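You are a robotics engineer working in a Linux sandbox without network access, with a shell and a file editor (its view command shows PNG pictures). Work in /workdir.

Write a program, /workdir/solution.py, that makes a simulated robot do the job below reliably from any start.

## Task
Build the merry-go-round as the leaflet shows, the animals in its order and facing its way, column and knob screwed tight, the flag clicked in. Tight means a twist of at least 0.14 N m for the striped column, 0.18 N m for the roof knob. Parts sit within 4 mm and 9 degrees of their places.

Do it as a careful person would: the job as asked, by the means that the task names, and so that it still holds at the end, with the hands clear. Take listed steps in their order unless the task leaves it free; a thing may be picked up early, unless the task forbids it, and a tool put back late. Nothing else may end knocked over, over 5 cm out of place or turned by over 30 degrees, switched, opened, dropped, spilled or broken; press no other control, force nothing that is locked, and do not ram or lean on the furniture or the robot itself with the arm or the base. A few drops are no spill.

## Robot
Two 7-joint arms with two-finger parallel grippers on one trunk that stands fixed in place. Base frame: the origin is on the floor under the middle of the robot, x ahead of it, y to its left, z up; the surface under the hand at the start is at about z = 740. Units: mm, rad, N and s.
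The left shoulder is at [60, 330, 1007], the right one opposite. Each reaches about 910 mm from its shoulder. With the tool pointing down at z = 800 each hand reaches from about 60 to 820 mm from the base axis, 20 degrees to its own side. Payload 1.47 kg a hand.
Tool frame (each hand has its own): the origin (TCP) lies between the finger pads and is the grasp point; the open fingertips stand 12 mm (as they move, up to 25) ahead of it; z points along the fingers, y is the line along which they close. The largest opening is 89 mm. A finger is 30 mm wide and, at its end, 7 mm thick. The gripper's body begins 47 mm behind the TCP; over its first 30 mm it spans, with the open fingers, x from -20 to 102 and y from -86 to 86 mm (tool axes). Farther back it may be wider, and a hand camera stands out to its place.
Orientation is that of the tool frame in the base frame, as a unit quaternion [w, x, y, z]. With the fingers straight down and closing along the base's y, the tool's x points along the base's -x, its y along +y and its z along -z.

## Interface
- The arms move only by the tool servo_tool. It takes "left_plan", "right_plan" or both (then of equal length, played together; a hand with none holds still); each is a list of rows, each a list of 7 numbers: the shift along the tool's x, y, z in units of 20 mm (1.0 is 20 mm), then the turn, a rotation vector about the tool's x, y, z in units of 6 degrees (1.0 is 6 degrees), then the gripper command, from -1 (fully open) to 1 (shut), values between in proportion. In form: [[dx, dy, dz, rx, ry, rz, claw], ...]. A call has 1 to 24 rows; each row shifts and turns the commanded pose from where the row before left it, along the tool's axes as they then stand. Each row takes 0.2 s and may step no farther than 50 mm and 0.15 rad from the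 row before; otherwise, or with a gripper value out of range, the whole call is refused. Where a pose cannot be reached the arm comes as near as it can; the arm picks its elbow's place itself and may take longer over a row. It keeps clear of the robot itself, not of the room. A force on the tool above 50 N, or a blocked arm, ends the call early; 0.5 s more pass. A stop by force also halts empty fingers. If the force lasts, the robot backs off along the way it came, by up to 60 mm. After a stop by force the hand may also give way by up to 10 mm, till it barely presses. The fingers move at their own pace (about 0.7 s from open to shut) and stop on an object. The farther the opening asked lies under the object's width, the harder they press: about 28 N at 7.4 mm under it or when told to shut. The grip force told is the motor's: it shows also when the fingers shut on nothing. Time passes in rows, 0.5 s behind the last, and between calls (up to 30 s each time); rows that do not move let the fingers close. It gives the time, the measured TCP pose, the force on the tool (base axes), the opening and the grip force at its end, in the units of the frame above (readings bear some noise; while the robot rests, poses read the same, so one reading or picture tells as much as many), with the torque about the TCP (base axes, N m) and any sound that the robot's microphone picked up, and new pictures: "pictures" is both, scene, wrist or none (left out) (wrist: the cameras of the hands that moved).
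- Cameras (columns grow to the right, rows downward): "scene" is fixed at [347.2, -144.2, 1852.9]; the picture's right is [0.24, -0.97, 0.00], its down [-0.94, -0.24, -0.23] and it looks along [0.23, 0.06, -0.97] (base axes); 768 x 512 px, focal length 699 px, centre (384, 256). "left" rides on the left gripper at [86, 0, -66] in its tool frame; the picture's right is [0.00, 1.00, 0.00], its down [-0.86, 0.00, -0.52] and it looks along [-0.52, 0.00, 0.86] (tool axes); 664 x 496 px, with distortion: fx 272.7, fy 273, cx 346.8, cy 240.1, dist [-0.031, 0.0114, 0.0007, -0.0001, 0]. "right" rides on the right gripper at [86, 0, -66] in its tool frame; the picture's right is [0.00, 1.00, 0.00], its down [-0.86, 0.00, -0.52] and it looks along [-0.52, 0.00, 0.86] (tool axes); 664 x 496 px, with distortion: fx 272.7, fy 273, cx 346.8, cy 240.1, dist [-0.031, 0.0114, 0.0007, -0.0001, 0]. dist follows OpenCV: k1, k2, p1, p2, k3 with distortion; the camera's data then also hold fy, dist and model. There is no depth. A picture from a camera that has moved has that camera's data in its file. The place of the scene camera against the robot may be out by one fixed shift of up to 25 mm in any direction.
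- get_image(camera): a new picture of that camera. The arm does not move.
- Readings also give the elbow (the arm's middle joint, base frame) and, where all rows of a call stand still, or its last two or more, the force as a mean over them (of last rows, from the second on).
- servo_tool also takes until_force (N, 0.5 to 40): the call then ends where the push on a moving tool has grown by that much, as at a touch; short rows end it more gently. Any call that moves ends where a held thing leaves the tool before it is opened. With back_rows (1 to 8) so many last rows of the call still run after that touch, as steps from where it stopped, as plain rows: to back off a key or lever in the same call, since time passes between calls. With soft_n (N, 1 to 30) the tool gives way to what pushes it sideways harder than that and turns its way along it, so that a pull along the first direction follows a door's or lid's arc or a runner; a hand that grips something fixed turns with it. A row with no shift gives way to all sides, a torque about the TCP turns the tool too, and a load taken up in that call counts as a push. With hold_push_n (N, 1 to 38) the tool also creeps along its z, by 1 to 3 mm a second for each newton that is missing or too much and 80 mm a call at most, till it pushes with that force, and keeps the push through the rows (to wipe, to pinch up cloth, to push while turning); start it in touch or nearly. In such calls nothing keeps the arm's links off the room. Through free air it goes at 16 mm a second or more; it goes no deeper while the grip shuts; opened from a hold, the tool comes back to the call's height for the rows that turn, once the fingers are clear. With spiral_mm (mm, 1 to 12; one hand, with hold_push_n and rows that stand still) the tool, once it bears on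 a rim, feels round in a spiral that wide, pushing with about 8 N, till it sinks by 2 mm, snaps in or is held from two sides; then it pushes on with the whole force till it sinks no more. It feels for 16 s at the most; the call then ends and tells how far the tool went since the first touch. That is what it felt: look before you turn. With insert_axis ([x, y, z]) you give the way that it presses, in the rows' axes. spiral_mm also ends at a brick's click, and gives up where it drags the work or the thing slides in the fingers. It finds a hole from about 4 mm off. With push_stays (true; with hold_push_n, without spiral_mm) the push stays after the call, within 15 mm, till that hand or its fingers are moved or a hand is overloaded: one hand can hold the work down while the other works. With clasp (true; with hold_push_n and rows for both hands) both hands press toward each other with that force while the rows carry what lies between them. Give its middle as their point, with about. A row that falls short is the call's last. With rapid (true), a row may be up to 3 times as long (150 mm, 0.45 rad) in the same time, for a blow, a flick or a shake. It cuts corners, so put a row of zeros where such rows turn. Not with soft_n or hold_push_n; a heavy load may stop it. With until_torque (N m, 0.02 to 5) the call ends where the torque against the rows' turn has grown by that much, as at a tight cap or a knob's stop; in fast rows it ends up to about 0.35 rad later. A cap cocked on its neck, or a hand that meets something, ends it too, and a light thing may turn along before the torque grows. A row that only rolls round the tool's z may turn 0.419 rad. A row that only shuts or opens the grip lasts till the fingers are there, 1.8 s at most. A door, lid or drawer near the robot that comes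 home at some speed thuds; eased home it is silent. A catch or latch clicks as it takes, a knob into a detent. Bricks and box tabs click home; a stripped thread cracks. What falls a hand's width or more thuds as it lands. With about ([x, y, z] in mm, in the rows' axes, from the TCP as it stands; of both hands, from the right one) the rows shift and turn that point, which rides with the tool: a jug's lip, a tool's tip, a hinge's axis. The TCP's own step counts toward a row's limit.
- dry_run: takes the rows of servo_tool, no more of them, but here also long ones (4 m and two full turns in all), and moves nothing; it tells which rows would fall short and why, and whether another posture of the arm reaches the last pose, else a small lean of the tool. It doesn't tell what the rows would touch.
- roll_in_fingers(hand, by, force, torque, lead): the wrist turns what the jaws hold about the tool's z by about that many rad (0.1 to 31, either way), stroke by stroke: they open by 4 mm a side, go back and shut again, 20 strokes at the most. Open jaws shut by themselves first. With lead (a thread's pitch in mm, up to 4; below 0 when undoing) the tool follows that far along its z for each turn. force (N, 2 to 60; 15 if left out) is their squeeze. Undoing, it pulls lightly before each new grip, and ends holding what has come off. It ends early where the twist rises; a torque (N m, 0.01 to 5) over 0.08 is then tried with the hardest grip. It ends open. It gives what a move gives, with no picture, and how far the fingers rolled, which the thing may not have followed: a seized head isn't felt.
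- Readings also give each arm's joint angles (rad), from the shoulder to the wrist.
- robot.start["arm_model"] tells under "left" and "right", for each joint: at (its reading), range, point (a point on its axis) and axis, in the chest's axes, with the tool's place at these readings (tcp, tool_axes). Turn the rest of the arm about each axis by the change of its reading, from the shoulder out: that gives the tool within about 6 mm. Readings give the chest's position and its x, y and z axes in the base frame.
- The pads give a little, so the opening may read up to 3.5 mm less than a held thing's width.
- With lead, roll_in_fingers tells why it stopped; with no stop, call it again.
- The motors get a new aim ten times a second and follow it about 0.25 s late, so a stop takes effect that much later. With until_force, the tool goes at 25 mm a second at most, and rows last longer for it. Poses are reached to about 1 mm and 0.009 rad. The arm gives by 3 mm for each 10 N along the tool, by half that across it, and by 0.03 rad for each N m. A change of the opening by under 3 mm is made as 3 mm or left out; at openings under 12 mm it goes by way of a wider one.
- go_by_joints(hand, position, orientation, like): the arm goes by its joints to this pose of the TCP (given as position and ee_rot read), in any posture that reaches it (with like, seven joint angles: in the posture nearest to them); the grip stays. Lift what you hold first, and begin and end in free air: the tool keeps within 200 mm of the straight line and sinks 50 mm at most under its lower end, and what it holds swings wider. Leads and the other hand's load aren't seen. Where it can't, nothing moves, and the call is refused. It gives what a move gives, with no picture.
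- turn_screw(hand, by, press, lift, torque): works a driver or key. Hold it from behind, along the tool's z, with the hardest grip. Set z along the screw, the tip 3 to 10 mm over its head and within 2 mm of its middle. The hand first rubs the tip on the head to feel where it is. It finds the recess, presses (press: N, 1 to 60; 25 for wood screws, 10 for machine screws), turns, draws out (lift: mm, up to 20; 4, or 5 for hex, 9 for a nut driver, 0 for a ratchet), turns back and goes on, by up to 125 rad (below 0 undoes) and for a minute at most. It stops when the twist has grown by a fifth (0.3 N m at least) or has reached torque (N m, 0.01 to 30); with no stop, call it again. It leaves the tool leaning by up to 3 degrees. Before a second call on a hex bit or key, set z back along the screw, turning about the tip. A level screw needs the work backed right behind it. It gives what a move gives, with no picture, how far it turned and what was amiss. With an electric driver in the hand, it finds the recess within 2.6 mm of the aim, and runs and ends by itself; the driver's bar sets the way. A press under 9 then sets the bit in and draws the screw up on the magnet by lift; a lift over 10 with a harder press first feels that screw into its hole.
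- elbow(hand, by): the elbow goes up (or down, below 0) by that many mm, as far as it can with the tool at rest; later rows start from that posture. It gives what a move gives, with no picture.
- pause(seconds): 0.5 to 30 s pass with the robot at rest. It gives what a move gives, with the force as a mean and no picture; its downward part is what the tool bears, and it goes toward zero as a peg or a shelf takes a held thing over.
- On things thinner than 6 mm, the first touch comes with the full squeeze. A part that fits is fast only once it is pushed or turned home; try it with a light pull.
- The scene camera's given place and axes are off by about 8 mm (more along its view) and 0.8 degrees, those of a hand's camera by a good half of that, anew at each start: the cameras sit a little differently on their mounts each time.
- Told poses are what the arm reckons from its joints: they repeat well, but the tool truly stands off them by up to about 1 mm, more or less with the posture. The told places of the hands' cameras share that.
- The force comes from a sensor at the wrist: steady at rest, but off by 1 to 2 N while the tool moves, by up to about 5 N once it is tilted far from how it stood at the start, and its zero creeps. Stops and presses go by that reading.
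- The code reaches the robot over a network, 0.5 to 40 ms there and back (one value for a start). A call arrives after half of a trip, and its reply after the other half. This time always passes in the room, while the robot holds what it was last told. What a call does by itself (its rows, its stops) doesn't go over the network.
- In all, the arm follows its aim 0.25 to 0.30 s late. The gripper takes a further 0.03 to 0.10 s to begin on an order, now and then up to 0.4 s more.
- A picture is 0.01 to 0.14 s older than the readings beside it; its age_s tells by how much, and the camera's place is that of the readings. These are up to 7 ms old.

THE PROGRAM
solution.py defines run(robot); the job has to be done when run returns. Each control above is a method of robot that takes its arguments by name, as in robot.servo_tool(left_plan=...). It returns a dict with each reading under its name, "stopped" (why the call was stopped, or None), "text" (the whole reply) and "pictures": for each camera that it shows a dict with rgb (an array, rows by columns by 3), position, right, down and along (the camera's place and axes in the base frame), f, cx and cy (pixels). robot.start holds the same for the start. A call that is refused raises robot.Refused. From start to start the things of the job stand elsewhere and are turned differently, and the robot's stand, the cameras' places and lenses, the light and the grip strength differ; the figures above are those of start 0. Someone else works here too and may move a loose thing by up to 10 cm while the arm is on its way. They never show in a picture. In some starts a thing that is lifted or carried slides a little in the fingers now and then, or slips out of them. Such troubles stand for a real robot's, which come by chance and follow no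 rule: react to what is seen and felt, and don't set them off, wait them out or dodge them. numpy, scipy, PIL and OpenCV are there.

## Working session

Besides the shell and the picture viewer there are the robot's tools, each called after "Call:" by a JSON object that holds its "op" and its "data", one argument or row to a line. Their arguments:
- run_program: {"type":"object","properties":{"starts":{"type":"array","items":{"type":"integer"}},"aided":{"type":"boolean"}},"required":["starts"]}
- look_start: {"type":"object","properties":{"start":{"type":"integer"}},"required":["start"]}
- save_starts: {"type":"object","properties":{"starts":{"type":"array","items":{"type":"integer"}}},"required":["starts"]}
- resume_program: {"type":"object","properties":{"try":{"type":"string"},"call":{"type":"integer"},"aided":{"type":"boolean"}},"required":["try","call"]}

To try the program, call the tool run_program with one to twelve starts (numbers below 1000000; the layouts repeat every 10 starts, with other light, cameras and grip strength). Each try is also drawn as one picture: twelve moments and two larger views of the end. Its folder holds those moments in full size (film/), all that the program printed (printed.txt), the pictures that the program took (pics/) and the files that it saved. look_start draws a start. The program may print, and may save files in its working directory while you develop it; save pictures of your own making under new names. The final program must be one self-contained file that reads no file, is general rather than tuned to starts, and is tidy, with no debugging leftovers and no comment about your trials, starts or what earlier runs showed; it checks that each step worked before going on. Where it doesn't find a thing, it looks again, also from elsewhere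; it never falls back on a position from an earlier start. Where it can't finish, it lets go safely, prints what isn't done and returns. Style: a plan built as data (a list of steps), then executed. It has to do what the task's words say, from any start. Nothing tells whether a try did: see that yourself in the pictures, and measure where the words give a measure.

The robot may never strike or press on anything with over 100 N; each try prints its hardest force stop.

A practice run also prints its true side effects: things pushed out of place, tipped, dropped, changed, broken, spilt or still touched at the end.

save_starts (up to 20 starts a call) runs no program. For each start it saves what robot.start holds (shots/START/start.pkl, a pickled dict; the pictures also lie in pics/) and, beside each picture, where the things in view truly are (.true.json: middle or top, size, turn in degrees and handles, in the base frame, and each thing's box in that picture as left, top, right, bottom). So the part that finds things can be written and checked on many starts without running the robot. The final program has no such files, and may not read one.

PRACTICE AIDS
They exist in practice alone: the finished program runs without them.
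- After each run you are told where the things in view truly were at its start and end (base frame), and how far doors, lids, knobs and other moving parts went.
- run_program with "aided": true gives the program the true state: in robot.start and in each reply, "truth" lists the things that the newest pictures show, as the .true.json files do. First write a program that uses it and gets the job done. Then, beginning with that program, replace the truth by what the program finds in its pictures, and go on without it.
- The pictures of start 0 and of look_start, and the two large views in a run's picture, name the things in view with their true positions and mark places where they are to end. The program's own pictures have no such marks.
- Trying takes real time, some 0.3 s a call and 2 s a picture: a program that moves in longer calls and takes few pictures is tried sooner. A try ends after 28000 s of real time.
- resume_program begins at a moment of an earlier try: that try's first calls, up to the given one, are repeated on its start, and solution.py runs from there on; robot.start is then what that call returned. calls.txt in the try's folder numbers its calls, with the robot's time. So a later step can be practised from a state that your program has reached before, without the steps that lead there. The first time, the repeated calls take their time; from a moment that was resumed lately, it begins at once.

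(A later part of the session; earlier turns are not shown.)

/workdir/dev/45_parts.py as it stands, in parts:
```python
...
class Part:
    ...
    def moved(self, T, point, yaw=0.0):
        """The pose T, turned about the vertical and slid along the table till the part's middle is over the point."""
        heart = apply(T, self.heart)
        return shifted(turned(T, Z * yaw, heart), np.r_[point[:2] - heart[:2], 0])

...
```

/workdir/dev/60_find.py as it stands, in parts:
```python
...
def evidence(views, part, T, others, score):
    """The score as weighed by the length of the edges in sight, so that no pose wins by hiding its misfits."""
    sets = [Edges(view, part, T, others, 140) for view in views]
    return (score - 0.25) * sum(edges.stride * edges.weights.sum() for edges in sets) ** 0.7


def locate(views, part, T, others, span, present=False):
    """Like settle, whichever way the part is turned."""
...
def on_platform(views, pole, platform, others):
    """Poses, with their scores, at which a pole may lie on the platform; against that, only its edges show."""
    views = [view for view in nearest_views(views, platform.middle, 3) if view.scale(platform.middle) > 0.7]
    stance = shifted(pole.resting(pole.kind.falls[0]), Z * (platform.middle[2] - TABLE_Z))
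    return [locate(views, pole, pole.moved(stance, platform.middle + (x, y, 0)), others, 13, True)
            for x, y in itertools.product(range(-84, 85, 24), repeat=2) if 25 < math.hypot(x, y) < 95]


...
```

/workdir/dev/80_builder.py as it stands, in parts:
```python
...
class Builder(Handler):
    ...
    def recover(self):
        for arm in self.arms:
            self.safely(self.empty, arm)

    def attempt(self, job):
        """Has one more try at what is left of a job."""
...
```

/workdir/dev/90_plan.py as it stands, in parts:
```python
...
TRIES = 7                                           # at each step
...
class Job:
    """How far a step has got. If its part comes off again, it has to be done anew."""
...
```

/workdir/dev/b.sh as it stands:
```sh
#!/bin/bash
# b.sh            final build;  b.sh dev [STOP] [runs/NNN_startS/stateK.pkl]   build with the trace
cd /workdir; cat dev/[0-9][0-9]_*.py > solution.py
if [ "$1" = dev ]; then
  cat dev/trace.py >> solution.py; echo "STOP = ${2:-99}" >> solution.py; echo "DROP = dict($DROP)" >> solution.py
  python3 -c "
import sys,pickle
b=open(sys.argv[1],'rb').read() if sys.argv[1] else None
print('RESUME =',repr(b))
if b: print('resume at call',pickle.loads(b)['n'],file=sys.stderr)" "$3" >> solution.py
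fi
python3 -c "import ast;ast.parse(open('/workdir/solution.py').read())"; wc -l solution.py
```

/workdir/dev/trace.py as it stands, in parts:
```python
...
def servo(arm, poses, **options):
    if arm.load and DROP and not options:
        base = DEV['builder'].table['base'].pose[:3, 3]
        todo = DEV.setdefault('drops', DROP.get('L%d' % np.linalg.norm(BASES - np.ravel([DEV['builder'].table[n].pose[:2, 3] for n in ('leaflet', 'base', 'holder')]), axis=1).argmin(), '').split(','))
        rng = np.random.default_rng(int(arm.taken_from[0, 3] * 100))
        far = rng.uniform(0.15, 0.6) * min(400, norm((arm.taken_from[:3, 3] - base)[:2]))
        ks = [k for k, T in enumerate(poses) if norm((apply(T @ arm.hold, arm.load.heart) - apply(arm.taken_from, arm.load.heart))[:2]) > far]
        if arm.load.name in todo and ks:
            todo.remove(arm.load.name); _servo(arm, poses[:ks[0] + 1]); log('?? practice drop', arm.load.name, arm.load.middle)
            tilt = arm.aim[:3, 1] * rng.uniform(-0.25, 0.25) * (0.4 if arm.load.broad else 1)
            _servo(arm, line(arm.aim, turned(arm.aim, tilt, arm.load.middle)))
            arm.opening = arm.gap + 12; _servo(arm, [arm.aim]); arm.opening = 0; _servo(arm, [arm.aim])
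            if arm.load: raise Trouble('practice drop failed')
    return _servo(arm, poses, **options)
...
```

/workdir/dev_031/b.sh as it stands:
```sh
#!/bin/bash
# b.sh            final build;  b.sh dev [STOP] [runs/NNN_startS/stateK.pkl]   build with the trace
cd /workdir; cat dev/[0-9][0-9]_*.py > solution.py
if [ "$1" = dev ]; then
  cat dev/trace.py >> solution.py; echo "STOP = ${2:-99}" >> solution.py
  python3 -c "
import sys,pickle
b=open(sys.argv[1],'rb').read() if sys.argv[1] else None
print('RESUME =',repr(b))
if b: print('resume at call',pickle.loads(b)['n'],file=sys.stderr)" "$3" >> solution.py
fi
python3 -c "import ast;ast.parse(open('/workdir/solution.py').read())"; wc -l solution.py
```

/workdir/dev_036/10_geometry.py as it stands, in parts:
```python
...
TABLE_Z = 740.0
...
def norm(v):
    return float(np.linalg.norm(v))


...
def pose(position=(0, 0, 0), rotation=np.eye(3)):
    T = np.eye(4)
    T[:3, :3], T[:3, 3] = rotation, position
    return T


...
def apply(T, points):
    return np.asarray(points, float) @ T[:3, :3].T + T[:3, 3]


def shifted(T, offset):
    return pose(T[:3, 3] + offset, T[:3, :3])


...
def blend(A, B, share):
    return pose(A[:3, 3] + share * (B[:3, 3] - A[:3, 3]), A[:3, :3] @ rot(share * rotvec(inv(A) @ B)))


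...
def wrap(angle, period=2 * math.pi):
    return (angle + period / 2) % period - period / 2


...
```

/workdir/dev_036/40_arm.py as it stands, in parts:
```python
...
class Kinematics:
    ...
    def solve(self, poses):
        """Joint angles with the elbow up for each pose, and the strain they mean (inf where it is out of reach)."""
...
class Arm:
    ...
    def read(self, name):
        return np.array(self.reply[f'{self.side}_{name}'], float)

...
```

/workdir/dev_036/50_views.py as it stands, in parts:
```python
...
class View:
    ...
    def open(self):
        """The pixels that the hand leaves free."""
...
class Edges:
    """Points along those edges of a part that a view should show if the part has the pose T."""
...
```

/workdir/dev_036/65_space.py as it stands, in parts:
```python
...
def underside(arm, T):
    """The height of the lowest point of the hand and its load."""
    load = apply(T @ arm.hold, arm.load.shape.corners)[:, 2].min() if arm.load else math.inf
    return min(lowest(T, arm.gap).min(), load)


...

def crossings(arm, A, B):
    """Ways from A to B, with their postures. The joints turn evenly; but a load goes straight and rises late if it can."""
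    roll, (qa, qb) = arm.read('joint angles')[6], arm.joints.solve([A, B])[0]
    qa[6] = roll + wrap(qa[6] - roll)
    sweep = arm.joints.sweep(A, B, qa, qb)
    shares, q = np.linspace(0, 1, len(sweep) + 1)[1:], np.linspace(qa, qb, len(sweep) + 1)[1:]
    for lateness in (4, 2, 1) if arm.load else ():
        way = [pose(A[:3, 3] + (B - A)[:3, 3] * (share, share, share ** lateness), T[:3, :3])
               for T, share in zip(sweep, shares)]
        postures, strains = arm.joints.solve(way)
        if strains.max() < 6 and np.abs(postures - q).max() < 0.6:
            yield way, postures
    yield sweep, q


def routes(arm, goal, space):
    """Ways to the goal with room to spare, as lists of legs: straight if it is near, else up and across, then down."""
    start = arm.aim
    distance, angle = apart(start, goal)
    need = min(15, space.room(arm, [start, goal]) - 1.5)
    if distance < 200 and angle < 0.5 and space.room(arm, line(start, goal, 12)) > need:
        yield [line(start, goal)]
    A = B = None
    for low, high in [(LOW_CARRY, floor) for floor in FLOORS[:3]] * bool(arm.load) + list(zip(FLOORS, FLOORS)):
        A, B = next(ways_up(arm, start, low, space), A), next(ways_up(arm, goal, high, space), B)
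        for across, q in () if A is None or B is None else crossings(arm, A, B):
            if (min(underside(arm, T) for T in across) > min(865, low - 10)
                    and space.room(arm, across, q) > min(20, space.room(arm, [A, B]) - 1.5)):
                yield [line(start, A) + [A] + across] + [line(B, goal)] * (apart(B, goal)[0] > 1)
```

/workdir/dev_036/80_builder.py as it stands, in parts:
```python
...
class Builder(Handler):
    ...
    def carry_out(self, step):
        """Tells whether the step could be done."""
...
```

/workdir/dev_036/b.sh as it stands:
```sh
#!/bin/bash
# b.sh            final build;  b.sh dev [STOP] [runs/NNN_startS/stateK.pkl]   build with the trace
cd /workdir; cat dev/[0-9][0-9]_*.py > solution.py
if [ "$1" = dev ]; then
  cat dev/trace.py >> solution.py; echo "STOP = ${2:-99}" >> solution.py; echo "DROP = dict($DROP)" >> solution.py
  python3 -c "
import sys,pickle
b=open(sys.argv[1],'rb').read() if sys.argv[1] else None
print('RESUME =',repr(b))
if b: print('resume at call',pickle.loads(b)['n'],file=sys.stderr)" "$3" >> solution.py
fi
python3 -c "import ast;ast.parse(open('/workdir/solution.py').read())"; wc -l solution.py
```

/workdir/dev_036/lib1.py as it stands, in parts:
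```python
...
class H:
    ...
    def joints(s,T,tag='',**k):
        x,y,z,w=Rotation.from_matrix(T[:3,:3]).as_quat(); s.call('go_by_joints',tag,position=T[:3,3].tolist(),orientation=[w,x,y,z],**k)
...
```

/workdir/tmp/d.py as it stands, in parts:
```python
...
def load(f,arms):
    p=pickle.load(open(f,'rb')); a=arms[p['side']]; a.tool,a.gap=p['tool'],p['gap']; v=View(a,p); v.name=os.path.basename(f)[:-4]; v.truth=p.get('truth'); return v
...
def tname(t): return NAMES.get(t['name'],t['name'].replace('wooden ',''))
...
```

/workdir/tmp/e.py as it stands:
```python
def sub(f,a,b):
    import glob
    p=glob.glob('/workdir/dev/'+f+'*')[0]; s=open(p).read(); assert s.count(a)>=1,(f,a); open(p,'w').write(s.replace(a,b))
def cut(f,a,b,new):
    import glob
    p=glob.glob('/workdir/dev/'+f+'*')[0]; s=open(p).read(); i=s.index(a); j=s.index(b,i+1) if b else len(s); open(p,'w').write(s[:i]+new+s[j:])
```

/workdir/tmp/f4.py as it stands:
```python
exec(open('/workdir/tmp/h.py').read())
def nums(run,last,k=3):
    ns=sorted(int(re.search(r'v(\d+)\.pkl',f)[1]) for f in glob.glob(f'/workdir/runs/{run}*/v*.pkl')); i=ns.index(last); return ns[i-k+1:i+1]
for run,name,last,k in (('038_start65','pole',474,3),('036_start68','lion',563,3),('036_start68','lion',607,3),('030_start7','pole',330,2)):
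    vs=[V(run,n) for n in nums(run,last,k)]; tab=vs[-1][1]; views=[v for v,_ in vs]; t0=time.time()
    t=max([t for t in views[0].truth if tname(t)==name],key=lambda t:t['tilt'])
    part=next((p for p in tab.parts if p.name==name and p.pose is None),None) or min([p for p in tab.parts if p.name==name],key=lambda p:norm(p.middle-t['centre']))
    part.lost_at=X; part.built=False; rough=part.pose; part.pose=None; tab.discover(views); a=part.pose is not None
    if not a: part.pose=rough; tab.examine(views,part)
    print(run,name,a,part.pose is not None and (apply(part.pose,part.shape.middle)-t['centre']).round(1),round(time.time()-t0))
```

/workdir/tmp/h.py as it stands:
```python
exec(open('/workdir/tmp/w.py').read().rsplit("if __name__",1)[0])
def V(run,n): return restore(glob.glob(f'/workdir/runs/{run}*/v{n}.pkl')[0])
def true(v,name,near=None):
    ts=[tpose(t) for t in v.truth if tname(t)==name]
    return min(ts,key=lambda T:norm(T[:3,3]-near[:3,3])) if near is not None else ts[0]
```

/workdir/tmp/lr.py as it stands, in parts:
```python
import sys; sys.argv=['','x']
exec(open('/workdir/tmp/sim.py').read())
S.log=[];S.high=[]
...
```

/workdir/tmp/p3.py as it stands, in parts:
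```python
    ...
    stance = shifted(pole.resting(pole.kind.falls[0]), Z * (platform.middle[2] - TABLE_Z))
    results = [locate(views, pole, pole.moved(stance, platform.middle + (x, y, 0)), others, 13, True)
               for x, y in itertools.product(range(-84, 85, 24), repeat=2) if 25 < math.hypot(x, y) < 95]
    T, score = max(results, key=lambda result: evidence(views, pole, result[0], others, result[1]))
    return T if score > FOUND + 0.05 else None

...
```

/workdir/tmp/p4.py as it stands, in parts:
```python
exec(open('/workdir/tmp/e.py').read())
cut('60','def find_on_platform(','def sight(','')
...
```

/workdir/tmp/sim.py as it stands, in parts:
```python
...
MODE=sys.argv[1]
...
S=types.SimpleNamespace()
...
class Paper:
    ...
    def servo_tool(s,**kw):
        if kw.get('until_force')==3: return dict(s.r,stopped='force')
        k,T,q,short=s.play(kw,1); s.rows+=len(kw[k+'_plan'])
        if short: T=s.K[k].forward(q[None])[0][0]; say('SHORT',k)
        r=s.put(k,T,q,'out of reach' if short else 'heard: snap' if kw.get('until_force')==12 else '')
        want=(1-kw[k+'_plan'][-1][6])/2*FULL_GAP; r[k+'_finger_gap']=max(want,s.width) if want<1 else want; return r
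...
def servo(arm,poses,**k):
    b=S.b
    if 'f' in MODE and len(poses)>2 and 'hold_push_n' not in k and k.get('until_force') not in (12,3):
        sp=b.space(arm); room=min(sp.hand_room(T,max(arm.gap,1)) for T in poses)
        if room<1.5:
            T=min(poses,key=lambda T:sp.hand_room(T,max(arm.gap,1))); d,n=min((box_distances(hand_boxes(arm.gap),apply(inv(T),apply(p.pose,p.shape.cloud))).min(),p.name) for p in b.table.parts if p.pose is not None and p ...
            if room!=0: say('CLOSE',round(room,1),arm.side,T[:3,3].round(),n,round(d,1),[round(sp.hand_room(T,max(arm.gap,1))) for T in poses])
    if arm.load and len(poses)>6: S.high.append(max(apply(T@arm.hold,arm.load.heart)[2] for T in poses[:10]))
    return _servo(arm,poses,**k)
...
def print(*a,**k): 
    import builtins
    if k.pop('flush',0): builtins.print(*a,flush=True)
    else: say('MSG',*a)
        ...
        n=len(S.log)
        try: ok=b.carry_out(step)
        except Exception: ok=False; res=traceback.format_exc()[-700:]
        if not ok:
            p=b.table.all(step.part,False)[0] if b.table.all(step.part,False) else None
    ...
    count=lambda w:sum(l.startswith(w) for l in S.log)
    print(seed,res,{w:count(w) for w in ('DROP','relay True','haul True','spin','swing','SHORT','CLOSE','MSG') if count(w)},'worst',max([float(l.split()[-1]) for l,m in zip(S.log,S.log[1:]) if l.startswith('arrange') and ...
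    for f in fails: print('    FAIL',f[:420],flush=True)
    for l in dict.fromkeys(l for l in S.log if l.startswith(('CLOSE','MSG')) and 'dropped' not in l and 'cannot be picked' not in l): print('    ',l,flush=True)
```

```bash
cd /workdir && cat > tmp/f5.py <<'E'
exec(open('/workdir/tmp/f4.py').read().split('for run,name')[0])
for run,name,last,k in (('038_start65','pole',474,3),('038_start65','pole',522,5),('036_start65','pole',232,3),('030_start7','pole',330,2)):
    vs=[V(run,n) for n in nums(run,last,k)]; tab=vs[-1][1]; views=[v for v,_ in vs]; t0=time.time()
    t=max([t for t in views[0].truth if tname(t)==name],key=lambda t:t['tilt'])
    part=next((p for p in tab.parts if p.name==name and p.pose is None),None) or min([p for p in tab.parts if p.name==name],key=lambda p:norm(p.middle-t['centre']))
    part.lost_at=X; part.built=False; part.pose=None
    print(run,last)
    for T,s in sorted(on_platform(views,part,tab['platform'],tab.parts),key=lambda r:-r[1])[:4]: print('  ',round(s,2),apply(T,part.heart).round(),round(evidence(views,part,T,tab.parts,s)),[round(Edges(v,part,T,tab.parts).share,2) for v in views])
E
OMP_NUM_THREADS=1 python3 tmp/f5.py
```

```text
038_start65 474
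   0.68 [ 591. -129.  804.] 5 [0.0, 0.26, 0.0]
   0.67 [661.  29. 804.] 22 [0.16, 0.21, 0.95]
   0.58 [615. -79. 804.] 6 [0.06, 0.37, 0.0]
   0.56 [564. -40. 804.] 12 [0.46, 0.24, 0.23]
038_start65 522
   0.55 [562.  56. 804.] 30 [0.36, 1.0, 1.0, 1.0, 0.21]
   0.55 [608.  52. 804.] 32 [0.74, 1.0, 1.0, 0.79, 0.0]
   0.54 [599.  54. 804.] 31 [0.69, 1.0, 1.0, 0.79, 0.0]
   0.54 [ 558. -103.  804.] 21 [0.0, 0.57, 0.8, 0.66, 0.0]
036_start65 232
   0.45 [ 658. -105.  804.] 6 [0.37, 0.43, 0.0]
   0.37 [600. -69. 804.] 3 [0.26, 0.32, 0.07]
   0.35 [604. -74. 804.] 3 [0.44, 0.25, 0.06]
   0.35 [609. -17. 804.] 6 [0.81, 0.51, 0.48]
030_start7 330
   0.81 [ 575. -221.  805.] 25 [0.97, 1.0]
   0.81 [ 575. -221.  805.] 25 [0.97, 1.0]
   0.81 [ 575. -221.  805.] 25 [0.97, 1.0]
   0.6 [ 650. -150.  804.] 9 [0.2, 0.28]
```

```bash
cd /workdir && cat > tmp/p5.py <<'E'
exec(open('/workdir/tmp/e.py').read())
sub('60','''    return [locate(views, pole, pole.moved(stance, platform.middle + (x, y, 0)), others, 13, True)
            for x, y in itertools.product(range(-84, 85, 24), repeat=2) if 25 < math.hypot(x, y) < 95]
''','''    results = [locate(views, pole, pole.moved(stance, platform.middle + (x, y, 0)), others, 13, True)
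               for x, y in itertools.product(range(-84, 85, 24), repeat=2) if 25 < math.hypot(x, y) < 95]
    return [(T, score) for T, score in results if sum(Edges(view, pole, T, others).share > 0.5 for view in views) > 1]
''')
s=open('/workdir/tmp/sim.py').read()
s=s.replace('''        try: ok=b.carry_out(step)
        except Exception: ok=False; res=traceback.format_exc()[-700:]
''','''        job=Job(step)
        while not job.done and job.tries<TRIES:
            try: b.attempt(job)
            except Trouble as e: print(e); b.recover()
            except Exception: res=traceback.format_exc()[-700:]; break
        ok=job.done
''').replace("if kw.get('until_force')==3: return","if kw.get('until_force')==3: return")
open('/workdir/tmp/sim.py','w').write(s)
E
python3 tmp/p5.py; cat tmp/two.sh; timeout 570 tmp/two.sh d 100 109 | cut -c1-330
```

```text
#!/bin/bash
# two.sh MODE first last
cd /workdir; export OMP_NUM_THREADS=1
(timeout ${T:-560} python3 tmp/sim.py $1 $(seq $2 2 $3) > tmp/o1.txt 2>&1 &  timeout ${T:-560} python3 tmp/sim.py $1 $(seq $(($2+1)) 2 $3) > tmp/o2.txt 2>&1; wait); cat tmp/o1.txt tmp/o2.txt | cut -c1-${W:-330}
100 ok {'DROP': 7, 'relay True': 2, 'haul True': 1, 'spin': 1, 'MSG': 7} worst inf rows 4611 high 910 73s
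102 ok {'DROP': 8, 'relay True': 7, 'haul True': 1, 'spin': 3, 'MSG': 8} worst inf rows 5486 high 904 103s
104 ok {'DROP': 6, 'relay True': 2, 'haul True': 5, 'spin': 3, 'MSG': 6} worst inf rows 5208 high 920 87s
106 ok {'DROP': 9, 'relay True': 7, 'haul True': 1, 'spin': 1, 'MSG': 9} worst inf rows 5277 high 906 84s
108 ok {'DROP': 7, 'relay True': 3, 'haul True': 1, 'MSG': 7} worst inf rows 4473 high 915 62s
101 ok {'DROP': 6, 'relay True': 3, 'haul True': 1, 'spin': 1, 'MSG': 6} worst inf rows 4451 high 914 68s
103 ok {'DROP': 8, 'relay True': 4, 'haul True': 1, 'spin': 1, 'MSG': 8} worst inf rows 5000 high 905 79s
105 ok {'DROP': 8, 'relay True': 3, 'MSG': 8} worst inf rows 4361 high 906 59s
107 ok {'DROP': 8, 'relay True': 2, 'spin': 3, 'MSG': 8} worst inf rows 4821 high 918 67s
109 ok {'DROP': 6, 'relay True': 4, 'haul True': 1, 'spin': 2, 'MSG': 6} worst inf rows 4366 high 915 78s
```

```bash
cd /workdir && python3 - <<'E'
s=open('/workdir/tmp/sim.py').read()
s=s.replace("    if arm.load and len(poses)>6: S.high.append(max(apply(T@arm.hold,arm.load.heart)[2] for T in poses[:10]))",
"    if arm.load and not k: S.high+=[(arm.load.name,underside(arm,T)-TABLE_Z) for T in poses]")
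s=s.replace("high {np.mean(S.high):.0f} ","")
s=s.replace("    for f in fails:","    if 'h' in MODE: print('   ',' '.join(f'{n[:4]} {len(h)}:{np.mean(h):.0f}/{max(h):.0f}' for n in dict.fromkeys(n for n,_ in S.high) for h in [[z for m,z in S.high if m==n]]),flush=True)\n    for f in fails:")
open('/workdir/tmp/sim.py','w').write(s)
E
timeout 570 tmp/two.sh fh 0 9 | cut -c1-330
```

```text
0 ok {'relay True': 2, 'spin': 1} worst inf rows 2611 51s
    bear 54:91/145 plat 47:89/145 colu 73:181/378 pole 206:106/270 pony 53:135/270 elep 75:128/270 rabb 63:127/270 lion 82:120/270 roof 42:180/253 crow 48:162/262 knob 108:149/270 flag 104:147/270
2 ok {'relay True': 1, 'spin': 2} worst inf rows 2378 48s
    bear 54:91/145 plat 47:89/145 colu 73:93/145 pole 204:92/146 pony 84:115/210 elep 83:146/270 rabb 59:123/210 lion 48:128/210 roof 46:187/257 crow 51:147/262 knob 42:159/259 flag 85:118/261
4 ok {'swing': 1} worst 4.0 rows 2246 40s
    bear 51:90/145 plat 37:86/145 colu 82:209/428 pole 224:95/270 pony 70:141/210 elep 70:146/270 rabb 76:123/270 lion 75:133/210 roof 42:189/270 crow 50:150/262 knob 45:160/259 flag 55:165/270
6 ok {'relay True': 1} worst inf rows 2344 38s
    bear 54:91/145 plat 41:87/145 colu 114:87/145 pole 219:87/145 pony 79:143/210 elep 90:154/270 rabb 46:127/210 lion 59:122/210 roof 48:200/270 crow 49:166/260 knob 42:159/259 flag 68:228/330
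8 ok {'haul True': 1} worst 4.2 rows 2443 42s
    bear 55:91/145 plat 39:87/145 colu 59:90/145 pole 260:119/270 pony 63:128/270 elep 86:122/270 rabb 76:141/210 lion 70:120/210 roof 42:190/270 crow 45:161/262 knob 39:167/259 flag 61:179/270
1 ok {} worst 5.7 rows 2379 42s
    bear 42:87/145 plat 47:89/145 colu 98:254/520 pole 280:117/270 pony 56:122/210 elep 66:120/210 rabb 89:133/210 lion 101:148/270 roof 44:193/270 crow 51:163/262 knob 49:161/259 flag 58:179/238
3 ok {} worst 5.2 rows 2346 44s
    bear 48:89/145 plat 41:87/145 colu 54:90/145 pole 237:110/270 pony 73:141/210 elep 85:196/270 rabb 60:121/210 lion 57:122/210 roof 48:200/270 crow 52:149/262 knob 41:169/270 flag 61:209/273
5 ok {'swing': 1} worst 4.0 rows 2300 36s
    bear 57:86/145 plat 39:86/145 colu 82:170/332 pole 231:110/270 pony 72:133/210 elep 70:130/270 rabb 58:126/210 lion 80:132/210 roof 45:195/270 crow 43:176/253 knob 49:162/259 flag 84:215/278
7 ok {'spin': 4} worst 4.0 rows 2752 49s
    bear 52:90/145 plat 41:87/145 colu 68:88/145 pole 264:102/210 pony 75:149/270 elep 79:143/270 rabb 99:130/210 lion 63:120/210 roof 44:179/252 crow 48:171/270 knob 47:168/270 flag 50:142/238
9 ok {} worst 4.7 rows 2307 36s
    bear 46:89/145 plat 44:88/145 colu 80:100/145 pole 280:96/210 pony 70:117/210 elep 65:129/270 rabb 83:142/210 lion 84:150/210 roof 44:179/252 crow 57:147/262 knob 37:165/259 flag 66:206/278
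```

```bash
cd /workdir && cat > tmp/p6.py <<'E'
exec(open('/workdir/tmp/e.py').read())
cut('65','def crossings(','def routes(','''def crossings(arm, A, B):
    """Ways from A to B, with their postures. The joints turn evenly; but a load goes straight and rises late if it can."""
    roll, (qa, qb) = arm.read('joint angles')[6], arm.joints.solve([A, B])[0]
    qa[6] = roll + wrap(qa[6] - roll)
    sweep = arm.joints.sweep(A, B, qa, qb)
    shares, (low, high) = np.linspace(0, 1, len(sweep) + 1)[1:], (underside(arm, T) for T in (A, B))
    straight = [pose(blend(A, B, share)[:3, 3], T[:3, :3]) for T, share in zip(sweep, shares)]
    for lateness, track in itertools.product((4, 2, 1) if arm.load else (), (straight, sweep)):
        way = [shifted(T, Z * (low + (high - low) * share ** lateness - underside(arm, T))) for T, share in zip(track, shares)]
        postures, strains = arm.joints.solve(way)
        if strains.max() < 8 and np.abs(np.diff([qa, *postures], axis=0)).max() < 0.35:
            yield way, postures
    yield sweep, qa + np.outer(shares, qb - qa)


''')
E
python3 tmp/p6.py; timeout 570 tmp/two.sh fh 0 9 | cut -c1-330
```

```text
0 ok {'relay True': 2, 'spin': 1} worst inf rows 2604 53s
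    bear 54:91/145 plat 47:89/145 colu 63:93/145 pole 206:106/270 pony 54:134/270 elep 75:128/270 rabb 63:128/270 lion 82:124/270 roof 42:180/253 crow 48:162/262 knob 108:149/270 flag 108:152/270
2 ok {'relay True': 1, 'spin': 2} worst inf rows 2382 49s
    bear 54:91/145 plat 47:89/145 colu 74:93/145 pole 204:92/145 pony 84:116/210 elep 83:141/270 rabb 59:123/210 lion 48:129/210 roof 46:187/257 crow 51:147/262 knob 42:159/259 flag 89:126/270
4 ok {} worst 4.0 rows 2228 41s
    bear 51:90/145 plat 37:86/145 colu 61:92/145 pole 224:95/270 pony 70:144/210 elep 70:124/270 rabb 76:125/270 lion 75:133/210 roof 42:190/270 crow 50:150/262 knob 45:160/259 flag 55:163/270
6 ok {'relay True': 1} worst inf rows 2342 39s
    bear 54:91/145 plat 41:87/145 colu 114:87/145 pole 219:86/145 pony 79:136/210 elep 90:155/270 rabb 46:127/210 lion 59:123/210 roof 48:200/270 crow 44:159/263 knob 42:159/259 flag 68:228/330
8 ok {'haul True': 1} worst 4.2 rows 2444 45s
    bear 55:91/145 plat 39:87/145 colu 59:90/145 pole 260:118/270 pony 63:130/270 elep 86:125/270 rabb 76:136/210 lion 70:120/210 roof 42:190/270 crow 45:161/262 knob 39:167/259 flag 61:174/270
1 ok {'swing': 1} worst 5.7 rows 2356 48s
    bear 42:87/145 plat 47:89/145 colu 67:94/145 pole 280:117/270 pony 59:127/210 elep 66:120/210 rabb 89:136/210 lion 101:152/270 roof 44:193/270 crow 51:163/262 knob 49:161/259 flag 67:207/270
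3 ok {} worst 5.2 rows 2342 46s
    bear 48:89/145 plat 41:87/145 colu 54:89/145 pole 237:110/270 pony 73:136/210 elep 85:198/270 rabb 60:121/210 lion 57:122/210 roof 48:200/270 crow 52:149/262 knob 41:169/270 flag 53:181/261
5 ok {'swing': 1} worst 4.0 rows 2302 40s
    bear 57:86/145 plat 39:86/145 colu 82:170/332 pole 232:109/270 pony 72:136/210 elep 70:130/270 rabb 58:126/210 lion 80:137/210 roof 45:195/270 crow 43:176/253 knob 49:162/259 flag 85:218/270
7 ok {'spin': 4} worst 4.0 rows 2751 50s
    bear 52:91/145 plat 41:87/145 colu 68:92/145 pole 264:102/210 pony 75:150/270 elep 79:143/270 rabb 99:127/210 lion 63:120/210 roof 44:179/252 crow 48:171/270 knob 47:168/270 flag 50:149/238
9 ok {} worst 4.7 rows 2301 38s
    bear 46:89/145 plat 44:88/145 colu 80:93/145 pole 280:95/210 pony 70:119/210 elep 65:132/270 rabb 82:135/210 lion 84:150/210 roof 44:179/252 crow 57:147/262 knob 37:165/259 flag 66:206/273
```

```bash
cd /workdir && sed -i 's/far = rng.uniform(0.15, 0.6) \* min(400, /far = rng.uniform(0.1, 0.9) * min(500, /' dev/trace.py && DROP='L0="pole",L1="column,knob",L2="elephant,pole",L3="rabbit,crown ring",L4="pole,roof",L5="column,elephant",L6="pole,flag",L7="lion,knob",L8="pony,bearing ring",L9="elephant,platform"' dev/b.sh dev && rm -rf dev_040 && cp -r dev dev_040
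```

```text
2355 solution.py
```

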